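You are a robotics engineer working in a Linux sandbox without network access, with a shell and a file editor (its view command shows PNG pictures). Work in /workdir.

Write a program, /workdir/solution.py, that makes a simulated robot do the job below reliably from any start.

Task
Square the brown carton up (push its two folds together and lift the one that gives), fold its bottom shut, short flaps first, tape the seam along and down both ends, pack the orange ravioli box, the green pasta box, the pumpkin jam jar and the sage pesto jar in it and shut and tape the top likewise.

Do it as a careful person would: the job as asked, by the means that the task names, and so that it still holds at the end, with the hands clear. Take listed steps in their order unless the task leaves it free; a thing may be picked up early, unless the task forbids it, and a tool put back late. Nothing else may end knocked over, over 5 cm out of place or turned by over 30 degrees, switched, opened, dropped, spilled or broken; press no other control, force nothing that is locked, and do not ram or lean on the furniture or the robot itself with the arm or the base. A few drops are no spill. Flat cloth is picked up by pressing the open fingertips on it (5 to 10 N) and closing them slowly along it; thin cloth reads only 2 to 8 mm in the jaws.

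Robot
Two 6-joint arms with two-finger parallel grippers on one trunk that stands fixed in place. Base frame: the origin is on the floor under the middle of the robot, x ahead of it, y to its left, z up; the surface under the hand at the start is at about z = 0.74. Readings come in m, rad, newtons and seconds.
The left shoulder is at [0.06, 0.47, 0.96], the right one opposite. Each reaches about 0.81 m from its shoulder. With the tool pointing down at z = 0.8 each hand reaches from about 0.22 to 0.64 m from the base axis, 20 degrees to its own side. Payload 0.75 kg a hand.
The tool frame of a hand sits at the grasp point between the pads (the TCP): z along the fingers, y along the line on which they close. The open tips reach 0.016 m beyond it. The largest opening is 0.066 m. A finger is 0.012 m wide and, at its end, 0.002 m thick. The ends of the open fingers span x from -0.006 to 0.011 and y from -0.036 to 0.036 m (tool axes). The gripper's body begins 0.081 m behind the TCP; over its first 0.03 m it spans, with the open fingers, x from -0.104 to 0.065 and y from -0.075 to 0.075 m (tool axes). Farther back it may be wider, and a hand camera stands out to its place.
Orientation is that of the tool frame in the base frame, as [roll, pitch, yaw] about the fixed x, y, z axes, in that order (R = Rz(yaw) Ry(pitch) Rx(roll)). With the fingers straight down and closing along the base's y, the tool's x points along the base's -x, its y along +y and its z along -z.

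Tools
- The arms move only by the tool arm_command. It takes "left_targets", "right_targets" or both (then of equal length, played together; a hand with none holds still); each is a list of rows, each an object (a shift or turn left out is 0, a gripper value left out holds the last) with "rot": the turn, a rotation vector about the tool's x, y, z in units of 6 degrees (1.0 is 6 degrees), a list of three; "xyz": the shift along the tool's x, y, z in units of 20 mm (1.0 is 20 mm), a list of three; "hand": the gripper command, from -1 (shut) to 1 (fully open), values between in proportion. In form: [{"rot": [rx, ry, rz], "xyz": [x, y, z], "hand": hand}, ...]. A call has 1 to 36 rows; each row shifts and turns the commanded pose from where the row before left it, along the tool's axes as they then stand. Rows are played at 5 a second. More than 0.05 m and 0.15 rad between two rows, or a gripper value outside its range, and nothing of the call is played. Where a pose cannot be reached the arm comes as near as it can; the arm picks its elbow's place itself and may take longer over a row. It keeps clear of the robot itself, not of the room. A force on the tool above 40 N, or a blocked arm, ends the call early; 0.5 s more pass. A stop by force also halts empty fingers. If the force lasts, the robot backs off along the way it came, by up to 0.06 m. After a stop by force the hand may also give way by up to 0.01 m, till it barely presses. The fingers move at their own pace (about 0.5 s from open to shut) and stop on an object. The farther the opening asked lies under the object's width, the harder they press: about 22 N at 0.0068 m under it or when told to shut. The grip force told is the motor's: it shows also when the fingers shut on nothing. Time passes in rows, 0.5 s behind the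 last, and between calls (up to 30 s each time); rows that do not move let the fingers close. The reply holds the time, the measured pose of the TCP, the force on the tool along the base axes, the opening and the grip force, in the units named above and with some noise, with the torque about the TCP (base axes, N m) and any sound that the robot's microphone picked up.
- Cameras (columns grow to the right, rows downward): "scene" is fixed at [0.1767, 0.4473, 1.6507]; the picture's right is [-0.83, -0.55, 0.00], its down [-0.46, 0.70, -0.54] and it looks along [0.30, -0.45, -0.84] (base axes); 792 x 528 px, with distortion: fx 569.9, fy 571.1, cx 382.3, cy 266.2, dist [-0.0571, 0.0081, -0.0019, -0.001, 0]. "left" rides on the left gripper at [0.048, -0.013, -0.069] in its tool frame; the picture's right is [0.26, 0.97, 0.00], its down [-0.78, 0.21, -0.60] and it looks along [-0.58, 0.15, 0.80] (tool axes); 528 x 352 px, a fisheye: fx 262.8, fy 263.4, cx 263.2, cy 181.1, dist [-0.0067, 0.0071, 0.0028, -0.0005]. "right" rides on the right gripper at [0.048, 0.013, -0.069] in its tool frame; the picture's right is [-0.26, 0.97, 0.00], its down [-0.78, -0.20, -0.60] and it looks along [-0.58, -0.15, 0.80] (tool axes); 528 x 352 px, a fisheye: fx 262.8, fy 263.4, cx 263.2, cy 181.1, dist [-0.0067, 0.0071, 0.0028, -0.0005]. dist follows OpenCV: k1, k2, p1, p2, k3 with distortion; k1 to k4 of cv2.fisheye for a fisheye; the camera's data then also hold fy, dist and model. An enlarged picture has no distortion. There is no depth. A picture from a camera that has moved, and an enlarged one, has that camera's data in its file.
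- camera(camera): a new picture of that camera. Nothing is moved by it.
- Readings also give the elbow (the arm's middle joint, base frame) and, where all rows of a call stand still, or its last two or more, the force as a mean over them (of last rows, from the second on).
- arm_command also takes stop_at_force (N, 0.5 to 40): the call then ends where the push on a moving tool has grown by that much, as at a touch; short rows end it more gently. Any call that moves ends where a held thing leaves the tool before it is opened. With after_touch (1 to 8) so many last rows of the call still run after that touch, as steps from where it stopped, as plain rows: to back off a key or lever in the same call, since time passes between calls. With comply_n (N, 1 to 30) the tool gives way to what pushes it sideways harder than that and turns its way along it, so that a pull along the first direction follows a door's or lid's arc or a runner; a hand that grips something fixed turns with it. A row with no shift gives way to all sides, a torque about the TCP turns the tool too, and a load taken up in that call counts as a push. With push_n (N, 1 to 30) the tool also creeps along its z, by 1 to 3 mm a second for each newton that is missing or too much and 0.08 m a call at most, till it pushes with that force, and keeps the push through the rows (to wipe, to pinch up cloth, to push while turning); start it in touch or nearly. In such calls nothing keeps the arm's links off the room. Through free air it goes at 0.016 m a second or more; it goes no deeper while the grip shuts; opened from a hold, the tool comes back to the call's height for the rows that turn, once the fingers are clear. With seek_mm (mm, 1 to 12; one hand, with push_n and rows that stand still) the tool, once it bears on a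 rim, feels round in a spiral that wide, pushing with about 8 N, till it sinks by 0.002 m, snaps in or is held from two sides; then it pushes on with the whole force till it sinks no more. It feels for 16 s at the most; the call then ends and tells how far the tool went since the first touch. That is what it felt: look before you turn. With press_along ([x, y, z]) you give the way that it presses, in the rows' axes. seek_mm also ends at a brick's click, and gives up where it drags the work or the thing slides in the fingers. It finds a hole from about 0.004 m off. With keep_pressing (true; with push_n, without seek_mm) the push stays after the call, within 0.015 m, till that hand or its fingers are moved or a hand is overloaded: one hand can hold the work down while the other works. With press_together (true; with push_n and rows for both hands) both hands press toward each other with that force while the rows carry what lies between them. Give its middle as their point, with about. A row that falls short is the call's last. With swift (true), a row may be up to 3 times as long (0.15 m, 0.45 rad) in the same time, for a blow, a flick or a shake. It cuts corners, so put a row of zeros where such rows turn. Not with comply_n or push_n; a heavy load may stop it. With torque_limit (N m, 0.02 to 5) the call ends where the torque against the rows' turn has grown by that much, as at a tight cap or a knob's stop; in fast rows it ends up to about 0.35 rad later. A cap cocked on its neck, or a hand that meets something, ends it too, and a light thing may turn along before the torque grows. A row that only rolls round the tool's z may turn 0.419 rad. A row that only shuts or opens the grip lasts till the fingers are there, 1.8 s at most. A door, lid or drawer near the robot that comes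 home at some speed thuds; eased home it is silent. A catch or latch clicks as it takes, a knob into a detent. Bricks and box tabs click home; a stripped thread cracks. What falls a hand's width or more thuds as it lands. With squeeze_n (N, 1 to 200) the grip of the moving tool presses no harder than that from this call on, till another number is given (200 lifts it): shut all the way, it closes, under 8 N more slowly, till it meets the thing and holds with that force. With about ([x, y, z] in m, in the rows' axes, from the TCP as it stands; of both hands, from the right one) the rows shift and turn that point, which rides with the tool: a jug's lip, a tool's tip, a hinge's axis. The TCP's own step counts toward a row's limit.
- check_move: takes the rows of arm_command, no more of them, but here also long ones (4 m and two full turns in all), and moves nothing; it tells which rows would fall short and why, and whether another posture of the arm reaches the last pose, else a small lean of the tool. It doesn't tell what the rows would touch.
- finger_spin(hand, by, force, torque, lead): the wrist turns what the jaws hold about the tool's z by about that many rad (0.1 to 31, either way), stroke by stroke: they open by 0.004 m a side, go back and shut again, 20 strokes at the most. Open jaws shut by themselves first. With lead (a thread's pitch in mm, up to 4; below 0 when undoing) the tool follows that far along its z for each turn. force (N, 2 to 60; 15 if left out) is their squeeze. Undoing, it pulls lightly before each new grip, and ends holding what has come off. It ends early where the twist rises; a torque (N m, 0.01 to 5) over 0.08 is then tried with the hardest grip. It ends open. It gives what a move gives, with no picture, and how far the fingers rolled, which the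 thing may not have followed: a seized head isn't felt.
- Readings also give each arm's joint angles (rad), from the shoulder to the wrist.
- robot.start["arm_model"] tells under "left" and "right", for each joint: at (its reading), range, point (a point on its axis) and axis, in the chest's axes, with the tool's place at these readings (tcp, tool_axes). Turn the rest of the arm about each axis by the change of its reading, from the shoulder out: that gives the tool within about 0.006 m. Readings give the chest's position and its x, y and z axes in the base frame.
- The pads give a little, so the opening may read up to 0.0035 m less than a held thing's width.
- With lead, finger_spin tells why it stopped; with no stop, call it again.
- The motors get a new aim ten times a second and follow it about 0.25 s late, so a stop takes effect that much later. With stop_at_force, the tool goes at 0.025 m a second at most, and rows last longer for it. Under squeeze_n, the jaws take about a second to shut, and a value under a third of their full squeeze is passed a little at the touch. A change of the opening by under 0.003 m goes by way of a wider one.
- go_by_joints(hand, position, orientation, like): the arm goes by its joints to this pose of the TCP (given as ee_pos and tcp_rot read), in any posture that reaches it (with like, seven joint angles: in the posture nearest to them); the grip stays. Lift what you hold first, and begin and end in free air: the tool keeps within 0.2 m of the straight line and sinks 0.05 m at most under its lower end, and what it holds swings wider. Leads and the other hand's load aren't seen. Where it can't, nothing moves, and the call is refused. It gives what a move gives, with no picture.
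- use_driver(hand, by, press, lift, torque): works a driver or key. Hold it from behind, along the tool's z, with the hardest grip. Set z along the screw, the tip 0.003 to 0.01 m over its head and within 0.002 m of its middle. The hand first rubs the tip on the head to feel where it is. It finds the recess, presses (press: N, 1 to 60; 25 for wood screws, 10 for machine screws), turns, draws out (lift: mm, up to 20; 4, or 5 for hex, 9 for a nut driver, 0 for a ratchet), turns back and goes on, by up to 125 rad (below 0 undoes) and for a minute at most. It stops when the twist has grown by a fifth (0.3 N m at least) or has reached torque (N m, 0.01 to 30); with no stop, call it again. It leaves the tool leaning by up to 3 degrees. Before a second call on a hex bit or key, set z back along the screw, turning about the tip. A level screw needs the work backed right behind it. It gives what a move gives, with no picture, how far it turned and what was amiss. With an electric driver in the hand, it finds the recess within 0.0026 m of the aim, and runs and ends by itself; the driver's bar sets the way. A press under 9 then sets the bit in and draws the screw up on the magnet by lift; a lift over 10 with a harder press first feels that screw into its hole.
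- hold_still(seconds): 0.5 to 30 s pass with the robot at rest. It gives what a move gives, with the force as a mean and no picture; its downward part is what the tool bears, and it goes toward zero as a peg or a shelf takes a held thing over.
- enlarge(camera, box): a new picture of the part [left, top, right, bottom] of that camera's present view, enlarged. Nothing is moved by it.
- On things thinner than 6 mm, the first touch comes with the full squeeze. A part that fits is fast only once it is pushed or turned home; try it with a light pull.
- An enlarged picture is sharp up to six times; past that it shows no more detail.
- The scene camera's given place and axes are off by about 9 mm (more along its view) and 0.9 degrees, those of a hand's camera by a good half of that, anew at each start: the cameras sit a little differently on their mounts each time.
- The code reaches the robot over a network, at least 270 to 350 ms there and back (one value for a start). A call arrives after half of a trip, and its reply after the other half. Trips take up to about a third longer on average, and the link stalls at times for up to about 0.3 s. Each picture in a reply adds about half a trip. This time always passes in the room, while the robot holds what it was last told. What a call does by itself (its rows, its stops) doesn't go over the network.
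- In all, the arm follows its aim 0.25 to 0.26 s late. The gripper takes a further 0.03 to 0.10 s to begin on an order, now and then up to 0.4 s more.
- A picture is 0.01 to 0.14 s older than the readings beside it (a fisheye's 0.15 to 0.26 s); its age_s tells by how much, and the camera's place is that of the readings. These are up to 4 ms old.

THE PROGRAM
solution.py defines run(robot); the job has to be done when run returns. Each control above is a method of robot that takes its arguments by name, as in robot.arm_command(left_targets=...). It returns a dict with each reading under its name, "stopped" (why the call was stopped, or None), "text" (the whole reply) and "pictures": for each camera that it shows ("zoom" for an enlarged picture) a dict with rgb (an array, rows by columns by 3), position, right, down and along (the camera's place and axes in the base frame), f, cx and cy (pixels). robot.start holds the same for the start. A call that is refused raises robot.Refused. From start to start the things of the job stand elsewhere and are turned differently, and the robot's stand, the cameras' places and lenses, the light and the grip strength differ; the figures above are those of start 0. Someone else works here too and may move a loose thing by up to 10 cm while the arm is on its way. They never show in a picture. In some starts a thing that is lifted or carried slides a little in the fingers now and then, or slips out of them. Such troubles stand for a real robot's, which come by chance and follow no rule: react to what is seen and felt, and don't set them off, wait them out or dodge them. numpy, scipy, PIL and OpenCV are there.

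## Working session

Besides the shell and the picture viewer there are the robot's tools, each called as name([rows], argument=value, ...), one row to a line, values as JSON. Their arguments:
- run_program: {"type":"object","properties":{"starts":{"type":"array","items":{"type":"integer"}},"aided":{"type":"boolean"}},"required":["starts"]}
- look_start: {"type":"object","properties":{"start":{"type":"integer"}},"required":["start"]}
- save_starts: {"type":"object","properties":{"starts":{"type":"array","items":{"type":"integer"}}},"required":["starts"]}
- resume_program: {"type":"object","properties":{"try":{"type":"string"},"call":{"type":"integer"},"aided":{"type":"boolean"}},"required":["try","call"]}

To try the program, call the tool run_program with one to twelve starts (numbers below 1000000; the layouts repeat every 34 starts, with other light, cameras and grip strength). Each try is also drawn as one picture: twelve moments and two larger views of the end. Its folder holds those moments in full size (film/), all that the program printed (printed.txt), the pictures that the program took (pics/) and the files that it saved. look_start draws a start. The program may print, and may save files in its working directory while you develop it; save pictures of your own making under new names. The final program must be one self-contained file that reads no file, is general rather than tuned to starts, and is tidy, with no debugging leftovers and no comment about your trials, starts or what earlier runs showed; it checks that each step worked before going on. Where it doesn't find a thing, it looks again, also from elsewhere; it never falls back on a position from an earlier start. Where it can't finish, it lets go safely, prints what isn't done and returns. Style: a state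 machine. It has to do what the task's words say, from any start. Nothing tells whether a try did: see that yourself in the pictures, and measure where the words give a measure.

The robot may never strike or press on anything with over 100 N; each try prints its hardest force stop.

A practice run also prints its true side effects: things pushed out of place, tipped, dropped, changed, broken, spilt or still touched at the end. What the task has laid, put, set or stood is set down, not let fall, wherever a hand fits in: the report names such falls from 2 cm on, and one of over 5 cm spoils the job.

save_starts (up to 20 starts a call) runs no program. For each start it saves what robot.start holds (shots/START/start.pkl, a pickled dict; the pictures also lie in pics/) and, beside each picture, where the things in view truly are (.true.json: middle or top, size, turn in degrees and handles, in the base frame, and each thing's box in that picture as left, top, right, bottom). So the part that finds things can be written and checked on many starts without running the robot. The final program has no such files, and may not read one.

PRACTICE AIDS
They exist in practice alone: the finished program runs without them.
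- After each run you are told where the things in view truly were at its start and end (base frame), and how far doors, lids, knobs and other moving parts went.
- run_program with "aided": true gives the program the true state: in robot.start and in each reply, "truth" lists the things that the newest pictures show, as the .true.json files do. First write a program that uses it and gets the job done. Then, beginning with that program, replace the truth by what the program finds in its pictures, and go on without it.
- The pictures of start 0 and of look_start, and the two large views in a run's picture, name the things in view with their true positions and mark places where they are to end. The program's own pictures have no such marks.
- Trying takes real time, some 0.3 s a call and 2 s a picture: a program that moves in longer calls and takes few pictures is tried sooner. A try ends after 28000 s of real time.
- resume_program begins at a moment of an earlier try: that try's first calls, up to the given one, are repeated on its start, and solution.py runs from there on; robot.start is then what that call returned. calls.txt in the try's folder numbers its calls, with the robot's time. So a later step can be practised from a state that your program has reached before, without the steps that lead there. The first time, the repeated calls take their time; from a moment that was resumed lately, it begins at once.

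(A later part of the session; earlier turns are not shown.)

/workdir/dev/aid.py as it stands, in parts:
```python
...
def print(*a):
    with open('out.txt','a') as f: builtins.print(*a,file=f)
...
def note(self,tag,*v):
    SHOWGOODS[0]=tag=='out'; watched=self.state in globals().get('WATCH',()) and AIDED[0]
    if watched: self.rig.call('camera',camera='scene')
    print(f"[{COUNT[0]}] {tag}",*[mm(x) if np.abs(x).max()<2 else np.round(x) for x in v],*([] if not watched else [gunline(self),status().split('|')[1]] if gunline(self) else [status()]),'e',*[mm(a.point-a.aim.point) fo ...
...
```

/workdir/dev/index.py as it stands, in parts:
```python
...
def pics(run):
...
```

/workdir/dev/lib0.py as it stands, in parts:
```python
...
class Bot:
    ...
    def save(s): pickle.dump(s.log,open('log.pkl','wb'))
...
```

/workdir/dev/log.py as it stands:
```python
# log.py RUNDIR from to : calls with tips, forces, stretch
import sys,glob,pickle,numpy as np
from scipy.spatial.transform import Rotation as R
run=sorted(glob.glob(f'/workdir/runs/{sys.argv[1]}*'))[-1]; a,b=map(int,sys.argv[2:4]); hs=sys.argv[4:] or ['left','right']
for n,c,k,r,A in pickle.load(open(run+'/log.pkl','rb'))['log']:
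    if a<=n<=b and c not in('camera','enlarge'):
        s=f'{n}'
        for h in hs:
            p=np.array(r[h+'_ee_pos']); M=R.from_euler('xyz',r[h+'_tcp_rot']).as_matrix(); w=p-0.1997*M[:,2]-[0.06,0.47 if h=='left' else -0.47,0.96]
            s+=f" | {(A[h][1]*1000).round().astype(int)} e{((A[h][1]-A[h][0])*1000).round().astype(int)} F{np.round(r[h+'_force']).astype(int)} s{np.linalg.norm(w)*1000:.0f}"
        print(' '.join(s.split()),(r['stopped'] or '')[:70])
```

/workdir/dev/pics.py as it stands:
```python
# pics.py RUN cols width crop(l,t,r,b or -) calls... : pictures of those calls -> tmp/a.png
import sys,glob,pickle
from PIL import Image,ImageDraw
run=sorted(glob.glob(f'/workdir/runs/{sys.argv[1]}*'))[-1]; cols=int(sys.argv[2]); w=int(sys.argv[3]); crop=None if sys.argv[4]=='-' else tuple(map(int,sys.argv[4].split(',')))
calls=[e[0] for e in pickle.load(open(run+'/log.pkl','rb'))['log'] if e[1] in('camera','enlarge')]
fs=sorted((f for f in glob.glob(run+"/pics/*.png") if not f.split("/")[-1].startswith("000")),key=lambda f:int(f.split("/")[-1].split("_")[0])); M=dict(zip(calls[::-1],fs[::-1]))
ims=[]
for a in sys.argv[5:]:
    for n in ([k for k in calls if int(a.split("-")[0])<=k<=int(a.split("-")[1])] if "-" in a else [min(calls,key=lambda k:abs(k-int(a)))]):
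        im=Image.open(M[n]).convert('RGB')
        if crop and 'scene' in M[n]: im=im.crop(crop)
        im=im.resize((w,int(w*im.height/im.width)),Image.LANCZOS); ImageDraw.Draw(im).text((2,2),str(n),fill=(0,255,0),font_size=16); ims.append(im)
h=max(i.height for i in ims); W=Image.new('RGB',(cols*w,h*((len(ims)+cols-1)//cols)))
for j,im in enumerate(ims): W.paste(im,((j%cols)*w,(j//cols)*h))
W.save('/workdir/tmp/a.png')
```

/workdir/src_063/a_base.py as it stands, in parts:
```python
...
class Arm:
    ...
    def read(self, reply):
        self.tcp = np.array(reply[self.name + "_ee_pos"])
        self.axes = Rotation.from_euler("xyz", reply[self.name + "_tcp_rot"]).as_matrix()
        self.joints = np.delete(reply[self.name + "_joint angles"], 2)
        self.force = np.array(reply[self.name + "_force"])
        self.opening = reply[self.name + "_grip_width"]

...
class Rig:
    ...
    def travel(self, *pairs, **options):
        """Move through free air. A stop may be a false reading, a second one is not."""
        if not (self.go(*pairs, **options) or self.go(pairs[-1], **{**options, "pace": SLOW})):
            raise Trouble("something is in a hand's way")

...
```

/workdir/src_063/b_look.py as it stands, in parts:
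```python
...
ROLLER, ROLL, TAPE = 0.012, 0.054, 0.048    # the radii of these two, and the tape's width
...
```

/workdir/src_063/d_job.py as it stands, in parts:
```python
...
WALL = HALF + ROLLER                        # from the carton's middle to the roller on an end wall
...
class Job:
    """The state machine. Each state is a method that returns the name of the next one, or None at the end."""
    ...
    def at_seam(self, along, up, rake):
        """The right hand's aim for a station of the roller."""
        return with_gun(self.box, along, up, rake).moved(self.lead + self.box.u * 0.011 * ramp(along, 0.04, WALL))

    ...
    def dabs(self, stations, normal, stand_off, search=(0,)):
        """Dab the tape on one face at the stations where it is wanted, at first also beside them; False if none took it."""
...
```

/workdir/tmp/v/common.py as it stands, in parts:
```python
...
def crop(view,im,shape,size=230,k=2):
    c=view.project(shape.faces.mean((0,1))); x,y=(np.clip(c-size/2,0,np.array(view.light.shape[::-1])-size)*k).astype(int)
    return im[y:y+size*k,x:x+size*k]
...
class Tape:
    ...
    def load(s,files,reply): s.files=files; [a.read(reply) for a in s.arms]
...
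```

View /workdir/tmp/a.png

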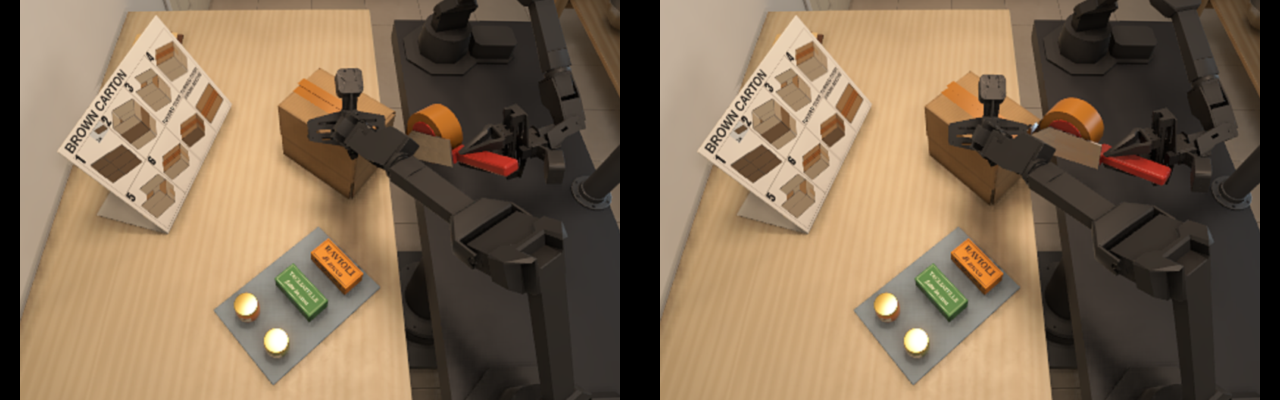

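```bash
cd /workdir && for d in runs/06[12]* runs/05[6-9]* runs/060*; do grep -h "126, -[0-9]*, 68\].*roller" $d/out.txt 2>/dev/null | head -2 | tr -s ' ' | sed 's/\[ /[/g; s/ e \[.*//; s/^\[[0-9]*\] //; s/tw .*slip/slip/' | cut -c1-110 | sed "s/^/${d:5} /"; done | head -50
```

```text
061_start41 [126, -4, 68] 1 5 0 roller [-8 131 -9] rake 64 slip [6 5 2] F[6 20 -6] [327 -138 866] 43 t90
061_start41 [126, -21, 68] 1 11 0 roller [-10 132 -30] rake 64 slip [5 6 2] F[6 18 -6] [327 -138 866] 43 t90
061_start42 [126, -4, 68] 1SNAP -25 0 roller [-11 133 -31] rake 59 slip [-1 28 -7] F[6 18 -5] [406 -150 866] 36 t90
061_start42 [126, -21, 68] 1SNAP -28 0 roller [-13 133 -53] rake 57 slip [0 36 -9] F[7 18 -6] [406 -150 866] 36 t90
061_start46 [126, -4, 68] 1 2 0 roller [-7 130 -25] rake 62 slip [14 12 -11] F[9 18 -6] [353 -142 866] 40 t90
061_start46 [126, -21, 68] 1 2 0 roller [-8 131 -45] rake 61 slip [14 15 -12] F[8 20 -6] [353 -142 866] 40 t90
061_start47 [126, -4, 68] 1 8 0 roller [2 132 -16] rake 65 slip [15 13 1] F[7 15 -6] [347 -146 866] 48 t90
061_start47 [126, -21, 68] 1 11 0 roller [0 131 -35] rake 65 slip [17 14 0] F[6 16 -5] [347 -146 866] 48 t90
061_start49 [126, -4, 68] 1 2 0 roller [2 125 3] rake 65 slip [2 -9 -6] F[7 17 -6] [376 -166 866] 39 t90
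061_start49 [126, -21, 68] 1 -1 0 roller [1 128 -17] rake 65 slip [1 -6 -7] F[6 19 -6] [376 -166 866] 39 t90
058_start0 [126, -18, 68] 0 -21 roller [-41 139 -51] rake 48 slip [33 49 -39] F[9 20 -4] [386 -194 866] 45 t90
058_start0 [126, -36, 68] 0 -21 roller [-44 137 -65] rake 49 slip [37 45 -41] F[8 20 -5] [386 -194 866] 45 t90
058_start1 [126, -18, 68] 0 -21 roller [-19 128 -27] rake 59 slip [22 22 -8] F[8 20 -5] [368 -158 866] 52 t90
058_start1 [126, -36, 68] 0 -21 roller [-24 129 -55] rake 60 slip [25 21 -10] F[8 20 -6] [370 -159 866] 52 t90
058_start23 [126, -18, 68] 0 -21 roller [-20 88 11] rake 67 slip [31 -2 -13] F[10 19 -1] [353 -155 866] 39 t90
058_start23 [126, -36, 68] 0 -21 roller [-45 136 -59] rake 52 slip [37 36 -50] F[10 23 -4] [354 -155 866] 39 t90
058_start27 [126, -18, 68] 1 6 roller [1 129 -13] rake 66 slip [7 -1 7] F[9 18 -5] [360 -147 866] 49 t90
058_start27 [126, -36, 68] 1 9 roller [0 129 -29] rake 66 slip [7 0 7] F[9 17 -7] [360 -147 866] 49 t90
059_start1 [126, -16, 68] 0 0 0 roller [-18 131 -47] rake 60 slip [28 21 -12] F[6 17 -6] [369 -178 866] 51 t90
059_start1 [126, -16, 68] 1SNAP 5 16 roller [-2 131 -47] rake 60 slip [27 22 -12] F[7 16 -6] [369 -178 866] 51 t90
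059_start14 [126, -16, 68] 1 23 0 roller [-8 127 -32] rake 61 slip [45 11 -18] F[8 18 -6] [350 -156 866] 45 t90
059_start14 [126, -34, 68] 1 23 0 roller [-6 128 -52] rake 60 slip [44 12 -19] F[9 18 -8] [350 -156 866] 45 t90
060_start0 [126, -10, 68] 0 0 0 roller [-12 128 -28] rake 58 slip [34 22 -23] F[7 16 -6] [392 -184 866] 40 t90
060_start0 [126, -10, 68] 1 -1 15 roller [2 127 -34] rake 56 slip [34 28 -27] F[9 18 -6] [392 -184 866] 40 t90
060_start1 [126, -10, 68] 1 20 0 roller [-1 133 -20] rake 66 slip [19 3 1] F[5 15 -6] [357 -176 866] 52 t90
060_start1 [126, -27, 68] 1 23 0 roller [-1 132 -37] rake 66 slip [20 3 2] F[5 16 -7] [357 -176 866] 52 t90
060_start14 [126, -10, 68] 1SNAP 20 0 roller [-12 128 -26] rake 58 slip [45 20 -16] F[6 19 -6] [348 -164 866] 41 t90
060_start14 [126, -27, 68] 1SNAP 26 0 roller [-14 129 -47] rake 58 slip [44 20 -17] F[8 20 -6] [348 -164 866] 41 t90
060_start23 [126, -10, 68] 1 17 0 roller [-16 129 -11] rake 64 slip [33 0 -16] F[8 18 -6] [354 -162 866] 43 t90
060_start23 [126, -27, 68] 1 20 0 roller [-17 129 -30] rake 64 slip [33 1 -16] F[8 19 -7] [354 -162 866] 43 t90
060_start27 [126, -10, 68] 1 11 0 roller [7 131 -11] rake 66 slip [10 0 7] F[7 16 -6] [351 -156 866] 51 t90
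060_start27 [126, -27, 68] 1 14 0 roller [9 131 -28] rake 66 slip [10 0 7] F[6 16 -7] [351 -156 866] 51 t90
060_start3 [126, -10, 68] 1 2 0 roller [4 129 0] rake 68 slip [-10 -10 -1] F[5 14 -7] [348 -172 866] 48 t90
060_start3 [126, -27, 68] 1 -4 0 roller [5 130 -24] rake 66 slip [-13 -4 0] F[5 16 -7] [348 -172 866] 48 t90
060_start5 [126, -10, 68] 0 0 0 roller [8 129 -20] rake 64 slip [32 9 -2] F[9 25 -3] [314 -126 866] 43 t90
060_start5 [126, -10, 68] 0 0 15 roller [22 129 -28] rake 64 slip [33 12 -2] F[11 25 -4] [314 -126 866] 43 t90
```

```bash
cd /workdir && cat > tmp/w.py <<'E'

REAL=900
def tape_end(self):
    rig = self.rig
    self.dabs([(along, ROLLER, 18) for along in (0.012, 0.04, 0.068, 0.092, 0.112)], Z, 0.014, (0, 0.014, -0.014))
    rig.travel((None, self.at_seam(WALL + 0.03, 0.04, 30)), (None, self.at_seam(WALL + 0.04, 0.012, 68)), learn=1.0)
    self.note('off')
    self.dabs([(WALL, up, 68) for up in (-0.004, -0.021, -0.038)], self.box.v, 0.036, (0,))
    self.note('off')
    return "cut"
Job.tape_end=tape_end
E
./mk -r 063_start40 tape_end:0 -s cut -w tape_end tmp/w.py; cat tmp/resume
```

```text
resume runs/063_start40 call 347
runs/063_start40 347
```

resume_program(try="063_start40", call=347, aided=true)

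```text
start 40: the program ran to its end; ended at 803 s after 115 calls; force stops 1, the hardest at 40 N; side effects: pc carton back bottom is still touched; pc gun is still touched; picture: runs/064_start40/film.png
truly, at the start (base frame, m): brown carton middle [0.398, -0.121, 0.742], turned -104.0 degrees; orange ravioli box middle [0.371, 0.139, 0.768], turned 132.0 degrees; brown carton inside top [0.354, -0.111, 0.818], turned -104.0 degrees; green pasta box middle [0.442, 0.202, 0.768], turned 132.0 degrees; pumpkin jam jar middle [0.552, 0.237, 0.772], turned 132.0 degrees; sage pesto jar middle [0.488, 0.308, 0.772], turned 132.0 degrees; brown carton left bottom flap middle [0.323, -0.067, 0.748], turned to 0.0 degrees (shut 90.0, open 0.0); brown carton front bottom flap middle [0.311, -0.1, 0.742], turned to 0.0 degrees (shut 90.0, open 0.0); brown carton left wall middle [0.406, -0.087, 0.748], turned to 2.0 degrees (shut 90.0, open 0.0); gift board middle [0.449, 0.209, 0.744], turned 132.0 degrees; brown carton back bottom flap middle [0.276, -0.246, 0.751], turned to 0.0 degrees (shut 90.0, open 0.0); brown carton left top flap middle [0.489, -0.107, 0.748], turned to 0.0 degrees (shut 90.0, open 0.0); brown carton back wall middle [0.362, -0.267, 0.751], turned to 178.0 degrees (shut 90.0, open 0.0); brown carton front top flap middle [0.484, -0.142, 0.742], turned to 0.0 degrees (shut 90.0, open 0.0); brown carton back top flap middle [0.449, -0.288, 0.751], turned to 0.0 degrees (shut 90.0, open 0.0)
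truly, at the end (base frame, m): brown carton middle [0.317, -0.234, 0.866], turned -40.0 degrees; orange ravioli box middle [0.366, 0.144, 0.768], turned 131.0 degrees; brown carton inside top [0.366, -0.175, 0.911], turned -40.0 degrees; green pasta box middle [0.442, 0.202, 0.768], turned 132.0 degrees; pumpkin jam jar middle [0.552, 0.237, 0.772], turned 132.0 degrees; sage pesto jar middle [0.488, 0.308, 0.772], turned 132.0 degrees; brown carton back bottom flap middle [0.386, -0.141, 0.917], turned to 90.3 degrees (shut 90.0, open 0.0); brown carton left bottom flap middle [0.309, -0.124, 0.913], turned to 90.0 degrees (shut 90.0, open 0.0); brown carton back wall middle [0.411, -0.112, 0.866], turned to 87.6 degrees (shut 90.0, open 0.0); red tape gun middle [0.141, -0.013, 0.977], turned -49.0 degrees; brown carton front bottom flap middle [0.341, -0.205, 0.92], turned to 85.5 degrees (shut 90.0, open 0.0); brown carton left wall middle [0.278, -0.101, 0.866], turned to 92.4 degrees (shut 90.0, open 0.0); brown carton right bottom flap middle [0.419, -0.222, 0.913], turned to 90.0 degrees (shut 90.0, open 0.0); brown carton back top flap middle [0.411, -0.113, 0.778], turned to 0.9 degrees (shut 90.0, open 0.0); brown carton left top flap middle [0.278, -0.101, 0.781], turned to -0.0 degrees (shut 90.0, open 0.0); brown carton front top flap middle [0.318, -0.233, 0.778], turned to 1.5 degrees (shut 90.0, open 0.0)
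truly, parts that move: brown carton left bottom flap turns from 90 (shut) to 0 (open) degrees: 0 at the start, 0 to 132.1 on the way, 90 at the end; brown carton front bottom flap turns from 90 (shut) to 0 (open) degrees: 0 at the start, -1.8 to 90.3 on the way, 85.5 at the end; brown carton left wall turns from 90 (shut) to 0 (open) degrees: 2 at the start, 2 to 135 on the way, 92.4 at the end; brown carton back bottom flap turns from 90 (shut) to 0 (open) degrees: 0 at the start, -5 to 90.6 on the way, 90.3 at the end; brown carton left top flap turns from 90 (shut) to 0 (open) degrees: 0 at the start, 0 to 0 on the way, -0 at the end; brown carton back wall turns from 90 (shut) to 0 (open) degrees: 178 at the start, 45 to 178 on the way, 87.6 at the end; brown carton front top flap turns from 90 (shut) to 0 (open) degrees: 0 at the start, -0.7 to 3.5 on the way, 1.5 at the end; brown carton back top flap turns from 90 (shut) to 0 (open) degrees: 0 at the start, 0 to 4.6 on the way, 0.9 at the end
```

```bash
cd /workdir; ./o 064_start40 . 40 170
```

```text
--- runs/064_start40
[356] [12, 12, 18] 1 -2 0 roller [6 0 18] rake 21 tw 8,94 slip [8 -15 0] F[6 2 4] [364 -173 866] 50 t90
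[361] [40, 12, 18] 1 7 0 roller [6 29 18] rake 21 tw 8,94 slip [7 -14 1] F[7 2 7] [364 -173 866] 50 t90
[372] [68, 12, 18] 1 -5 0 roller [7 54 18] rake 21 tw 7,94 slip [11 -15 -4] F[7 4 13] [364 -173 866] 50 t90
[377] [92, 12, 18] 1 1 0 roller [6 82 18] rake 20 tw 5,93 slip [13 -15 -6] F[4 3 6] [364 -173 866] 50 t90
[388] [112, 12, 18] 1 -8 0 roller [0 98 18] rake 21 tw 7,93 slip [17 -18 -12] F[-5 -1 3] [364 -173 866] 50 t90
[391] off roller [-10 153 13] rake 70 tw -1,89 slip [24 -13 -23] F[-7 -12 -5] [364 -173 866] 50 t90
[415] miss -31 0 roller [-12 81 14] rake 71 tw 0,91 slip [24 -17 -22] F[6 11 -3] [364 -173 866] 50 t90
[416] [126, -4, 68] 0 0 0 roller [-12 81 14] rake 71 tw 0,91 slip [24 -17 -22] F[6 11 -3] [364 -173 866] 50 t90
[434] miss -10 2 roller [-21 128 -28] rake 62 tw -2,93 slip [25 11 -32] F[7 16 -6] [364 -173 866] 50 t90
[435] [126, -21, 68] 0 0 0 roller [-21 128 -28] rake 62 tw -2,93 slip [25 11 -32] F[7 16 -6] [364 -173 866] 50 t90
[459] miss -28 2 roller [-38 132 -64] rake 55 tw -8,96 slip [28 35 -52] F[6 16 -7] [364 -173 866] 50 t90
[460] [126, -38, 68] 0 0 0 roller [-39 132 -64] rake 55 tw -9,96 slip [28 36 -53] F[6 16 -7] [364 -173 866] 50 t90
 ! 461 ['heard: snap'] 
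[462] off roller [-43 187 -62] rake 56 tw -11,96 slip [30 37 -56] F[-6 -12 -4] [364 -173 866] 50 t90
== tape_end > cut [462] 802s 206r
```

```bash
cd /workdir && ls dev; ./o 063_start35 "== stand_up" 34 140; ./o 063_start40 "== review > turn_over" 22 150
```

```text
aid.py
barepics.py
e1.py
e10.py
e11.py
e12.py
e13.py
e14.py
e15.py
e16.py
e17.py
e18.py
e19.py
e2.py
e20.py
e21.py
e3.py
e4.py
e5.py
e6.py
e7.py
e8.py
e9.py
ed.py
erect.py
fake.py
fake_eyes.py
far.py
flap.py
gun.py
gunlog.py
gunpose.py
hold.py
index.py
lay.py
lib.py
lib0.py
log.py
mont.py
ortho.py
pics.py
rake.py
reachflip.py
reachflip2.py
reachgun.py
reachtape.py
relay.py
spot.py
tp.py
truth_eyes.py
x1.py
x2.py
x3.py
--- runs/063_start35
== stand_up > review [65] 215s 396r
 [69] carton O [354 -141] 18 89 [-2 0 1 -1] err [-1 -2 -1] 0 0 [-1 1 1 -1]
== review > line_up [69] 219s 407r
 [80] carton O [349 -158] 43 89 [-1 -1 0 1] err [-2 0 -1] 0 0 [0 0 0 1]
== line_up > fold_short_flap [80] 240s 442r
[90] bent
 [96] carton O [382 -113] 73 66 [1 1 1 1] err [-3 2 -1] 0 0 [-1 2 1 0]
== fold_short_flap > fold_short_flap [96] 273s 494r
[106] bent
 [112] carton O [367 -91] 88 65 [2 0 0 2] err [-3 1 -1] 0 0 [1 1 -1 0]
== fold_short_flap > fold_short_flap [112] 307s 553r
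[121] bent
 [127] carton O [324 -119] 108 66 [5 -3 -1 3] err [-3 1 -1] 361 0 [4 -2 -1 1]
== fold_short_flap > fold_short_flap [127] 340s 608r
[136] bent
 [142] carton O [293 -160] 131 66 [0 -1 -1 2] err [1 0 -1] 180 0 [-1 0 -1 1]
== fold_short_flap > fold_short_flap [142] 375s 663r
 ! 143 [] row 8 (left hand):  40 N 
[153] bent
 [159] carton O [280 -209] 149 65 [1 -2 0 2] err [0 -1 -1] 180 -1 [0 -1 -1 1]
== fold_short_flap > fold_short_flap [159] 413s 721r
 ! 162 ["left hand out of reach, approached as far as the arm can: row 1 (row 1: the arm would meet the robot's body; short by 0.024 m and 0
 ! 163 ["left hand out of reach, approached as far as the arm can: row 1 (row 1: the arm would meet the robot's body; short by 0.052 m and 0
fold_short_flap: something is in a hand's way
== fold_short_flap > recover [163] 425s 736r
 ! 164 ["left hand out of reach, approached as far as the arm can: row 1 (row 1: the arm would meet the robot's body; short by 0.026 m and 0
 ! 166 ["left hand out of reach, approached as far as the arm can: row 1 (row 1: the arm would meet the robot's body; short by 0.049 m and 0
 ! 167 ["left hand out of reach, approached as far as the arm can: row 1 (row 1: the arm would meet the robot's body; short by 0.051 m and 0
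 ! 168 ["left hand out of reach, approached as far as the arm can: row 1 (row 1: the arm would meet the robot's body; short by 0.05 m and 0.
recover: something is in a hand's way
== recover > recover [168] 431s 744r
 ! 169 ["left hand out of reach, approached as far as the arm can: row 1 (row 1: the arm would meet the robot's body; short by 0.03 m and 0.
 ! 171 ["left hand out of reach, approached as far as the arm can: row 1 (row 1: the arm would meet the robot's body; short by 0.048 m and 0
 ! 172 ["left hand out of reach, approached as far as the arm can: row 1 (row 1: the arm would meet the robot's body; short by 0.047 m and 0
--- runs/063_start40
== review > turn_over [1012] 1667s 2521r
[1017] clamped -1
[1020] slid
 [1025] carton OT [399 -212] 7 92 [89 90 90 90] err [-5 2 -1] -1 0 [-1 0 0 0]
[1032] clamped 2 [-11 30 5] [14 -24 -6]
[1033] rolled 237
[1034] rolled 231
[1035] rolled 228
[1036] rolled 236
 ! 1037 [] row 2 (left hand):  40 N 
== turn_over > review [1040] 1738s 2628r
 [1043] carton OT [342 -218] 6 91 [91 91 90 90] err [-60 12 47] -2 -1 [0 1 0 0]
 [1046] bare [-146 -128 -100 -80 -60 -40 -20 0 20 40 60 80 100 128 146] [2 2 1 1 1 1 1 1 1 1 1 0 1 6 6]
== review > turn_over [1046] 1748s 2648r
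[1050] clamped 2
[1053] slid
 [1058] carton OT [347 -206] 6 91 [92 93 90 90] err [-58 11 47] -1 -1 [0 3 0 0]
[1065] clamped -8 [-9 16 4] [9 -8 -7]
[1066] rolled 199
[1067] rolled 197
[1068] rolled 194
[1069] rolled 185
```

```bash
cd /workdir && ./o 063_start44 "== review > next_good" 60 150 | grep -v "gripped\|above\|^.\[[0-9]*\] in"; ./o 063_start49 "== review > line_up \[[5-9]" 16 150
```

```text
--- runs/063_start44
== review > next_good [802] 1392s 1920r
 [804] good_in orange l [341 50] -27 err [-4 -1 0] -1 t0
== next_good > pack [804] 1396s 1924r
 [810] good_in orange r [328 59] -26 err [-17 8 0] 0 t0
 [813] good_in orange r [332 59] -27 err [-13 8 0] -1 t0
[823] in
[825] out
== pack > review [825] 1436s 1975r
 [829] carton U [365 -220] -2 93 [7 -74 0 1] err [-2 -3 -4] -1 6 [8 -4 0 1]
== review > next_good [829] 1442s 1985r
 [831] good_in green l [385 134] -27 err [-2 -2 0] -1 t0
== next_good > bring_near [831] 1446s 1991r
 [837] good_in green l [391 136] -23 err [4 0 0] 3 t0
 [840] good_in green l [391 138] -26 err [4 2 0] 0 t0
[843] relay [280 -10 760] -26.0
== bring_near > next_good [849] 1477s 2037r
 [852] good_in green l [274 -10] -27 err [-3 -1 0] 0 t0
== next_good > pack [852] 1482s 2045r
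 [858] good_in green r [275 12] -27 err [-2 21 0] 0 t0
 [862] good_in green r [270 8] -29 err [-7 17 0] -2 t0
== pack > next_good [868] 1510s 2089r
 [870] good_in green l [263 -34] -28 err [-2 -1 0] -2 t0
== next_good > pack [870] 1513s 2095r
 [877] good_in green r [262 -16] -27 err [-2 20 0] -1 t0
 [881] good_in green r [257 -19] -29 err [-7 17 0] -3 t0
== pack > next_good [887] 1540s 2134r
 [889] good_in green l [256 -52] -26 err [-2 -3 0] 0 t0
== next_good > bring_near [889] 1543s 2141r
 [894] good_in green l [257 -54] -25 err [1 -1 0] 1 t0
 ! 895 ["left hand out of reach, approached as far as the arm can: row 1 (row 1: the arm would meet the robot's body; short by 0.018 m and 0.017 rad)"
 ! 896 ["left hand out of reach, approached as far as the arm can: row 3 (row 3: the arm would meet the robot's body; short by 0.006 m and 0.0 rad)"] 
bring_near: something is in a hand's way
== bring_near > recover [896] 1559s 2164r
== recover > review [901] 1570s 2177r
 [904] carton U [366 -220] -3 94 [7 -73 2 0] err [-1 -3 -4] -1 6 [8 -4 2 0]
== review > next_good [904] 1574s 2186r
 [906] good_in green l [254 -54] -26 err [-2 -1 0] 0 t0
== next_good > bring_near [906] 1578s 2191r
 ! 910 ["left hand out of reach, approached as far as the arm can: row 1 (row 1: the arm would meet the robot's body; short by 0.003 m and 0.0 rad)"] 
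 ! 911 ["left hand out of reach, approached as far as the arm can: row 1 (row 1: the arm would meet the robot's body; short by 0.004 m and 0.017 rad)"
bring_near: something is in a hand's way
== bring_near > recover [911] 1587s 2202r
== recover > review [916] 1598s 2215r
 [919] carton U [367 -220] -2 94 [7 -73 2 0] err [0 -3 -4] -1 6 [8 -4 2 0]
== review > next_good [919] 1601s 2224r
 [921] good_in green l [255 -54] -27 err [-1 -1 0] -1 t0
== next_good > bring_near [921] 1606s 2229r
 ! 924 ["left hand out of reach, approached as far as the arm can: row 7 (row 7: the arm would meet the robot's body; short by 0.004 m and 0.0 rad)"] 
 ! 925 ["left hand out of reach, approached as far as the arm can: row 1 (row 1: the arm would meet the robot's body; short by 0.004 m and 0.017 rad)"
bring_near: something is in a hand's way
== bring_near > recover [925] 1614s 2238r
 ! 926 ["left hand out of reach, approached as far as the arm can: row 1 (row 1: the arm would meet the robot's body; short by 0.004 m and 0.017 rad)"
== recover > review [930] 1624s 2250r
 [933] carton U [368 -221] -2 93 [6 -73 1 1] err [1 -4 -4] -1 6 [7 -3 1 1]
== review > next_good [933] 1628s 2258r
--- runs/063_start49
== review > line_up [83] 234s 398r
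 [96] carton O [392 -174] 34 80 [2 0 1 0] err [-4 2 -1] 0 1 [0 -1 1 0]
[103] pushed
 [112] carton O [394 -192] 34 91 [0 -1 2 0] err [-4 2 -1] 0 0 [-1 0 2 0]
== line_up > fold_short_flap [112] 285s 478r
[122] bent
 [128] carton O [397 -211] 39 90 [0 0 1 74] err [-2 3 -1] 0 -1 [-1 0 1 -1]
== fold_short_flap > fold_short_flap [128] 318s 530r
[138] bent
 [144] carton O [380 -191] 40 88 [1 0 81 74] err [-3 2 -1] 0 0 [0 -1 -1 0]
== fold_short_flap > fold_short_flap [144] 354s 585r
== fold_short_flap > fold_far_flap [144] 354s 585r
[150] clamped 64 [2 2 6] [-25 -21 4]
[151] held 63 [0 1 8] [-25 -21 0]
[152] held 62 [0 1 7] [-26 -21 -8]
[153] held 62 [-0 1 10] [-26 -21 -14]awk: warning: escape sequence `\[' treated as plain `['
```

```bash
cd /workdir && grep -n "line_up" runs/063_start49/out.txt | head -5; awk '/== review > line_up/{c++} c>=2' runs/063_start49/out.txt | grep -v "^\[" | tr -s ' ' | head -14 | cut -c1-120; python3 dev/log.py 063_start35 81 92; python3 dev/log.py 063_start44 858 868 right; python3 dev/log.py 063_start40 1030 1040; sed -n '/\[1069\]/,$p' runs/063_start40/out.txt | grep "carton\|out\|good_in.* r " | tr -s ' ' | head -24 | cut -c1-125
```

```text
30:== review > line_up [83] 234s 398r
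34:== line_up > fold_short_flap [112] 285s 478r
209:== review > line_up [590] 1128s 1485r
237:line_up: the carton does not line up
238:== line_up > recover [707] 1361s 1690r
== review > line_up [590] 1128s 1485r
 [603] carton U [ 360 -196] 30 92 [ 2 -70 1 0] err [-4 1 2] 0 4 [ 1 -1 1 0]
 [616] carton U [ 360 -195] 33 92 [ 2 -69 1 0] err [-5 2 2] 0 4 [0 0 1 0]
 [629] carton U [ 359 -195] 33 92 [ 1 -70 1 0] err [-5 1 2] 0 4 [ 0 -1 1 0]
 [642] carton U [ 359 -195] 32 92 [ 2 -69 1 0] err [-5 2 2] 0 4 [ 1 -1 1 0]
 [655] carton U [ 358 -197] 33 92 [ 2 -69 1 0] err [-6 2 2] 0 4 [ 1 -1 1 0]
 [668] carton U [ 358 -196] 33 92 [ 1 -69 1 0] err [-6 2 2] -1 4 [ 0 -1 1 0]
 [681] carton U [ 358 -197] 33 92 [ 2 -69 1 0] err [-6 3 2] 0 4 [ 0 -1 1 0]
 [694] carton U [ 357 -196] 32 92 [ 1 -69 1 -1] err [-6 3 1] 0 4 [ 0 0 1 -1]
 [707] carton U [ 357 -196] 31 92 [ 1 -69 1 0] err [-6 2 1] 0 4 [ 0 -1 1 0]
line_up: the carton does not line up
== line_up > recover [707] 1361s 1690r
== recover > review [711] 1371s 1696r
 [714] carton U [ 356 -196] 31 92 [ 1 -70 1 0] err [-6 3 1] 0 4 [ 0 -1 1 0]
81 | [ 250 -53 1032] e[ 0 -2 2] F[-1 -4 5] s522 | [ 444 -264 1027] e[ 1 -5 -3] F[-14 -4 -6] s541 
82 | [252 -50 889] e[1 1 3] F[ 1 -3 4] s467 | [ 446 -259 957] e[3 0 1] F[3 0 4] s513 
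83 | [249 -51 884] e[-1 0 -1] F[ 0 -3 5] s466 | [ 443 -260 951] e[ 0 -1 -5] F[3 0 3] s510 
84 | [251 -50 882] e[ 0 1 -3] F[0 0 3] s464 | [ 442 -259 951] e[-1 0 -5] F[4 1 1] s510 
85 | [270 -72 886] e[1 0 0] F[-4 12 -1] s491 | [ 442 -258 951] e[-1 0 -5] F[8 2 0] s509 
86 | [270 -72 884] e[ 1 0 -1] F[-5 13 0] s492 | [ 421 -233 963] e[ 2 -1 7] F[14 2 2] s498 
87 | [269 -73 884] e[ 0 -1 -1] F[-2 2 1] s492 | [ 402 -215 948] e[-2 2 2] F[14 3 1] s485 
88 | [271 -73 885] e[ 1 -1 -1] F[1 0 1] s493 | [ 397 -211 930] e[-3 1 5] F[3 0 4] s474 
89 | [270 -73 884] e[ 1 -1 -1] F[ 0 -3 2] s492 | [ 397 -209 904] e[-1 1 -1] F[12 4 -1] s466 
90 | [270 -72 883] e[ 1 0 -3] F[ 3 -6 1] s491 | [ 403 -213 883] e[2 1 2] F[7 3 6] s458 
91 | [269 -71 881] e[ 0 1 -4] F[ 1 -4 0] s490 | [ 402 -214 882] e[1 0 1] F[5 0 3] s457 
92 | [253 -55 884] e[-3 2 -1] F[ 4 -13 -1] s470 | [ 398 -213 931] e[-1 -1 -4] F[-1 0 -6] s477 
859 | [277 12 811] e[2 0 5] F[ -5 -12 2] s533 
860 | [278 16 808] e[2 4 2] F[ 0 -1 3] s533 
861 | [276 14 806] e[1 3 0] F[1 2 2] s532 
863 | [268 1 784] e[-2 -7 -7] F[2 4 1] s521 
864 | [268 6 788] e[-2 -2 -3] F[-3 -7 -1] s523 
865 | [269 7 790] e[-1 0 -1] F[-4 -9 0] s524 
866 | [271 11 780] e[ 1 3 19] F[ 0 1 22] s523 
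867 | [274 17 781] e[ 4 9 20] F[ 3 7 17] s523 
868 | [275 18 782] e[ 5 10 21] F[ 0 0 13] s523 
1030 | [383 -82 823] e[ -1 -1 -17] F[ 3 -4 -5] s468 | [ 414 -343 839] e[-1 1 0] F[ 3 -2 4] s383 
1031 | [384 -81 827] e[ 0 -1 -12] F[ 7 -9 -7] s467 | [ 414 -343 839] e[0 1 0] F[2 0 2] s383 
1032 | [389 -98 849] e[ 3 3 10] F[-11 30 5] s480 | [ 413 -331 838] e[ 1 -8 -2] F[ 14 -24 -6] s378 
1033 | [379 -99 940] e[-4 -2 30] F[-1 11 6] s450 | [ 410 -332 910] e[-1 -3 0] F[ 14 -16 -6] s324 
1034 | [377 -99 912] e[ 0 -1 2] F[-12 19 5] s482 | [ 409 -328 912] e[2 2 2] F[-6 -9 5] s363 
1035 | [ 371 -101 902] e[ 0 -3 -8] F[10 -5 -6] s507 | [ 402 -327 907] e[-1 3 -3] F[13 -9 -6] s419 
1036 | [ 374 -106 854] e[ 5 -7 36] F[-10 31 18] s482 | [ 398 -338 824] e[-3 -8 6] F[ -1 -24 12] s366 
1037 | [ 376 -107 854] e[ 11 -32 36] F[ 4 -5 0] s483 | [ 399 -341 822] e[-6 15 4] F[ 2 -2 -2] s366 stopped in row 2 (left hand): the force on the tool passed its limit a
1038 | [ 384 -108 1028] e[ 7 -1 -2] F[ 0 0 -5] s515 | [ 404 -344 1015] e[ 5 -3 -15] F[-1 0 -6] s413 
1039 | [ 273 419 1046] e[-103 526 16] F[ 8 -2 3] s375 | [ 404 -344 1017] e[ 5 -4 -13] F[ 2 0 -4] s414 
1040 | [ 270 421 1052] e[0 1 2] F[ 6 -3 0] s376 | [ 270 -419 1053] e[0 1 3] F[8 1 5] s375 
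 [1076] carton U [ 349 -186] 15 87 [ 3 2 60 4] err [-7 4 1] -1 -5 [ 3 1 -1 3]
 [1092] carton U [ 333 -193] 12 88 [ 3 -65 59 3] err [-9 3 1] -1 -5 [ 4 -3 -1 2]
 [1118] good_in orange r [273 49] -111 err [-3 3 0] -2 t0
 [1122] good_in orange r [274 49] -111 err [-2 3 0] -2 t0
[1134] out e [-7 1 3] [ 0 2 -4]
 [1138] carton U [ 324 -152] 13 88 [ 2 -65 67 0] err [-11 3 1] -1 -5 [ 3 -2 -1 1]
 [1170] good_in green r [273 45] -141 err [-4 3 0] -2 t0
 [1174] good_in green r [275 46] -140 err [-2 4 0] -1 t0
[1186] out e [-5 -2 2] [ 5 -4 -6]
 [1190] carton U [ 322 -146] 14 87 [ 1 -66 52 4] err [-11 5 1] -1 -5 [ 2 -4 -1 5]
 [1233] good_in pumpkin r [277 41] 90 err [-2 4 0] 48 t0
 [1237] good_in pumpkin r [277 42] 90 err [-2 5 0] 48 t0
[1249] out e [-7 -1 2] [ 1 -3 -3]
 [1253] carton U [ 322 -130] 15 88 [ 3 -67 67 1] err [-10 4 1] -1 -4 [ 4 -4 1 3]
 [1279] good_in sage r [275 58] 90 err [-1 4 0] 49 t0
 [1283] good_in sage r [275 59] 90 err [-1 5 0] 49 t0
[1294] out e [-6 -1 1] [ 0 -3 -5]
 [1298] carton U [ 322 -114] 15 88 [ 4 -65 68 1] err [-11 4 1] -1 -5 [ 5 -2 0 2]
 [1311] carton U [ 325 -163] 38 88 [ 1 -64 69 -1] err [-5 7 1] -1 -4 [ 2 -2 1 0]
 [1323] carton U [ 327 -166] 39 88 [ 0 -64 69 -1] err [-5 7 1] -1 -4 [ 1 -2 1 0]
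 ! 1326 ["left hand out of reach, approached as far as the arm can: row 1 (row 1: the arm would meet the robot's body; short 
 ! 1329 ["left hand out of reach, approached as far as the arm can: row 1 (row 1: the arm would meet the robot's body; short 
 [1342] carton U [ 329 -170] 39 88 [ 1 -64 69 54] err [-4 6 2] -1 -4 [ 2 -2 1 0]
 [1355] carton U [ 326 -166] 40 88 [ 1 -64 69 54] err [-4 7 2] -1 -4 [ 2 -2 1 -1]
```

```bash
cd /workdir && python3 - <<'E'
import subprocess
from PIL import Image
ims=[]
for r,cs in (('063_start40',['1042','1043']),('063_start44',['858','862']),('063_start35',['95','96'])):
    subprocess.run(['python3','dev/pics.py',r,str(len(cs)),'400','-',*cs]); im=Image.open('tmp/a.png').copy()
    for k in range(len(cs)): ims.append(im.crop((400*k,0,400*k+400,im.height)))
W=Image.new('RGB',(1200,ims[0].height*2))
for j,im in enumerate(ims): W.paste(im,((j//2)*400,(j%2)*im.height))
W.save('tmp/a.png')
E
```

```text
(no output)
```

View /workdir/tmp/a.png

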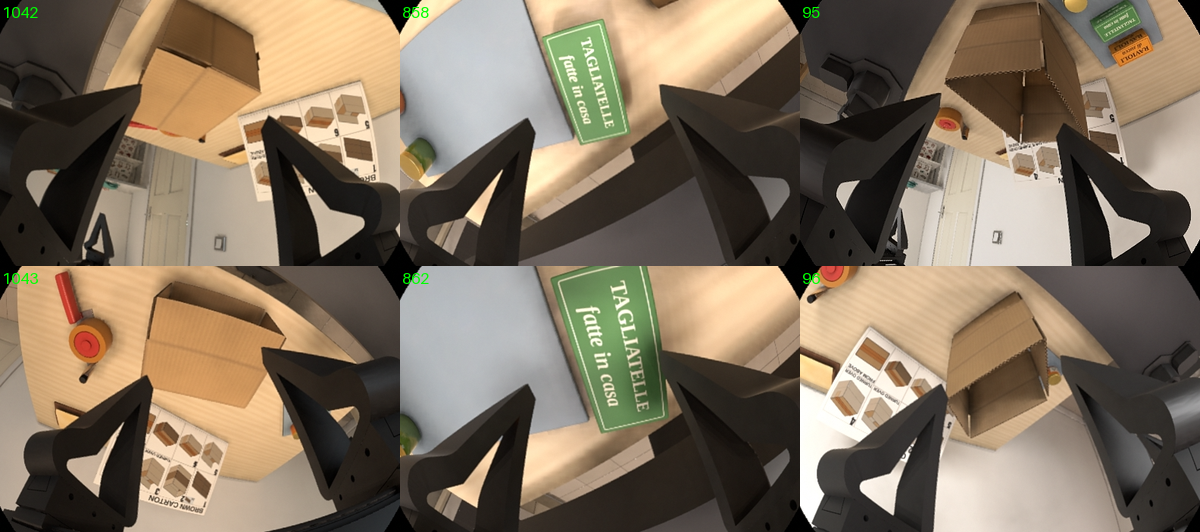

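```bash
cd /workdir && python3 dev/log.py 063_start49 604 613 | cut -c1-130; python3 - <<'E'
import pickle,numpy as np
from scipy.spatial.transform import Rotation as R
np.set_printoptions(precision=2,suppress=True,linewidth=200)
L={e[0]:e for e in pickle.load(open('runs/063_start40/log.pkl','rb'))['log']}
for n in range(1027,1038):
    r=L[n][3]
    if 'left_force' in r: print(n,np.delete(r['left_joint angles'],2),L[n][4]['left'][2])
for run,ns in(('44',(865,866,884,885,815,816)),):
  L={e[0]:e for e in pickle.load(open(f'runs/063_start{run}/log.pkl','rb'))['log']}
  for n in ns:
    r=L[n][3]; M=R.from_euler('xyz',r['right_tcp_rot']).as_matrix(); print(n,np.array(r['right_ft_torque'])@M,np.array(r['right_force']),'ytool',M[:,1], (L[n][4]['right'][1]-L[n][4]['right'][0])*1000)
# descent shortfalls of all picks
import glob,re
for d in sorted(glob.glob('runs/063*')):
    L={e[0]:e for e in pickle.load(open(d+'/log.pkl','rb'))['log']}; s=''
    for m in re.finditer(r'\[(\d+)\] gripped (\d+)',open(d+'/out.txt').read()):
        n=int(m[1]); h='left' if abs(L[n][3]['left_grip_width']*1000-int(m[2]))<1 and L[n][3]['left_grasp_force']>3 else 'right'; r=L[n-1][3]; A=L[n-1][4][h]; M=R.from_euler('xyz',r[h+'_tcp_rot']).as_matrix()
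        s+=f" {h[0]}{m[2]}:z{(A[0]-A[1])@M[:,2]*1000:.0f},F{-np.array(r[h+'_force'])@M[:,2]:.0f},t{(np.array(r[h+'_ft_torque'])-L[n-2][3][h+'_ft_torque'])@M[:,0]:.1f}"
    print(d[-2:],s)
E
python3 dev/log.py 063_start35 160 166 left | cut -c1-100
```

```text
604 | [ 283 -70 1036] e[-1 -1 6] F[-1 4 2] s539 | [ 436 -328 1027] e[ 1 -5 -3] F[-11 -1 -3] s505 
605 | [290 -80 814] e[-1 0 0] F[-5 11 3] s489 | [ 431 -307 812] e[ 2 5 -2] F[2 0 3] s438 
606 | [291 -80 813] e[ 0 -1 -1] F[-4 9 3] s489 | [ 426 -310 806] e[-4 2 -8] F[6 1 0] s433 
607 | [292 -80 814] e[ 1 -1 0] F[-1 5 3] s489 | [ 423 -312 807] e[-6 0 -7] F[-4 0 -3] s433 
608 | [ 303 -100 814] e[ 1 -3 0] F[-13 29 2] s509 | [ 420 -299 822] e[ 2 -5 8] F[ 18 -11 -5] s426 
609 | [307 -89 816] e[-1 2 -8] F[ 4 -12 -6] s506 | [ 438 -288 836] e[ 5 -2 12] F[-9 -3 1] s448 
610 | [317 -82 820] e[-1 2 -4] F[ 5 -12 -3] s504 | [ 456 -274 828] e[ 3 -4 4] F[-9 -5 2] s476 
611 | [324 -79 819] e[1 0 5] F[-2 1 4] s503 | [ 466 -262 815] e[-1 -1 1] F[-8 -5 2] s493 
612 | [309 -61 813] e[ 1 -1 -1] F[ 4 -12 -4] s481 | [ 481 -278 814] e[-1 2 0] F[-12 -2 2] s505 
613 | [ 306 -57 1030] e[-2 3 0] F[ 1 -1 -6] s538 | [ 482 -282 1028] e[ 0 -2 -2] F[-8 -2 -4] s564 
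1027 [ 0.79  0.54  1.81 -1.18 -0.65  2.38] [ 0.1   0.06 -0.05 -0.09  0.05  0.1 ]
1028 [ 0.89  0.59  1.75 -1.28 -0.61  2.48] [ 0.1   0.06 -0.05 -0.09  0.05  0.1 ]
1029 [ 0.87  0.81  1.58 -1.09 -0.64  2.32] [ 0.    0.01 -0.02 -0.02 -0.01  0.02]
1030 [ 0.87  0.81  1.57 -1.08 -0.63  2.31] [-0.   -0.02 -0.01 -0.01  0.    0.01]
1031 [ 0.87  0.8   1.58 -1.08 -0.62  2.31] [-0.   -0.05 -0.   -0.   -0.    0.  ]
1032 [ 0.88  0.79  1.51 -1.12 -0.6   2.37] [-0.01 -0.06  0.01 -0.   -0.01 -0.  ]
1033 [ 0.94  0.62  1.66 -0.66 -0.64  1.42] [-0.01 -0.06  0.01 -0.   -0.01 -0.  ]
1034 [ 0.83  0.82  1.5  -0.98 -1.01  0.59] [-0.01 -0.03 -0.    0.01  0.01 -0.  ]
1035 [ 0.85  0.73  1.36 -1.7  -0.74  0.28] [-0.01 -0.02 -0.01  0.01  0.   -0.  ]
1036 [ 0.93  0.75  1.5  -1.28 -0.47 -0.58] [-0.01 -0.03 -0.01 -0.01 -0.01  0.01]
1037 [ 0.93  0.75  1.49 -1.28 -0.47 -0.58] [ 0.    0.01 -0.03 -0.02  0.02  0.03]
865 [ 0.33  0.02 -0.03] [-3.9 -9.1 -0.3] ytool [-0.48 -0.88  0.  ] [-1.08 -0.32 -0.9 ]
866 [-1.4   0.14 -0.02] [-0.5  0.8 22.4] ytool [-0.48 -0.88 -0.02] [ 1.33  3.39 18.7 ]
884 [-0.1  -0.05  0.03] [-3.1 -8.6  2. ] ytool [-0.49 -0.87  0.01] [-1.36 -1.58 -2.8 ]
885 [-1.5   0.14 -0.07] [-3.5 -7.1 24.9] ytool [-0.48 -0.88 -0.02] [ 0.85  4.1  18.8 ]
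815 [-0.   -0.04 -0.  ] [-4.2 -6.5  2.4] ytool [0.45 0.89 0.08] [ 0.64 -1.15 -1.85]
816 [ 0.27 -0.06  0.02] [0.  1.1 2.6] ytool [0.45 0.89 0.08] [ 0.2  -0.21 -1.84]
35 
40  l51:z0,F3,t-0.0 r51:z2,F4,t-0.0 l51:z-1,F3,t0.0 r51:z6,F3,t0.1 l49:z1,F3,t-0.0 r49:z-1,F2,t-0.0 l49:z4,F4,t-0.0 r49:z5,F4,t-0.0
44  r51:z3,F3,t0.0 l51:z0,F5,t0.0 r0:z19,F22,t-1.7 r0:z19,F25,t-1.4
45  l50:z6,F4,t-0.0 r50:z-2,F4,t0.0 r50:z4,F3,t-0.1 l51:z1,F3,t-0.1 r50:z-3,F3,t-0.0 l49:z-0,F13,t0.1 r48:z6,F3,t-0.0 l49:z-0,F7,t0.0 r49:z4,F3,t-0.1
49  l51:z-0,F4,t-0.0 r51:z4,F3,t0.2 l51:z-0,F3,t-0.1 r51:z-4,F3,t-0.1 l49:z-1,F4,t0.1 r49:z2,F4,t0.0 l49:z-0,F5,t0.0 r49:z1,F3,t-0.0
51  l56:z3,F11,t0.0 l51:z3,F9,t-0.0 r50:z8,F4,t-0.1 l51:z2,F4,t0.4 r50:z-3,F3,t-0.2 r50:z-1,F3,t-0.0 l49:z-1,F3,t-0.0 r49:z6,F3,t-0.1 l49:z3,F3,t0.1 r49:z4,F3,t-0.0 r49:z-0,F3,t0.1
53 
55  l51:z10,F4,t-0.2 r51:z-1,F2,t-0.0 l51:z0,F3,t-0.0
57  l50:z-0,F3,t-0.0 r51:z6,F2,t0.1 l50:z-0,F3,t-0.0 r51:z0,F4,t0.1 l49:z-1,F5,t0.1 r49:z-1,F3,t0.0 l49:z-1,F3,t0.1 r49:z1,F3,t-0.2
58  l51:z3,F3,t0.4 r50:z5,F3,t0.2 l51:z6,F3,t0.2 r52:z1,F4,t0.0 l49:z-0,F12,t0.0 r49:z4,F4,t0.0 l49:z-3,F7,t-0.1 r49:z1,F4,t0.1
60 
64  l51:z-0,F4,t0.0 r50:z-1,F3,t-0.1 l51:z0,F3,t0.0 r50:z5,F3,t-0.0 l48:z0,F3,t0.0 r49:z4,F4,t-0.1 l49:z0,F3,t-0.0 r49:z0,F4,t-0.0
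160 | [ 182 -184 982] e[-7 -1 -2] F[ 0 20 -4] s599 
161 | [ 196 -222 931] e[ 3 100 45] F[ 0 -2 6] s603 
162 | [ 185 -207 850] e[ -8 115 -35] F[ 0 16 2] s603 
163 | [ 185 -207 850] e[ -8 115 -35] F[ 0 16 1] s604 
164 | [ 185 -207 850] e[0 0 0] F[0 2 3] s604 
165 | [ 185 -207 850] e[0 0 0] F[0 3 4] s604 
166 | [ 185 -207 850] e[ 9 -7 -37] F[0 3 4] s604 
```

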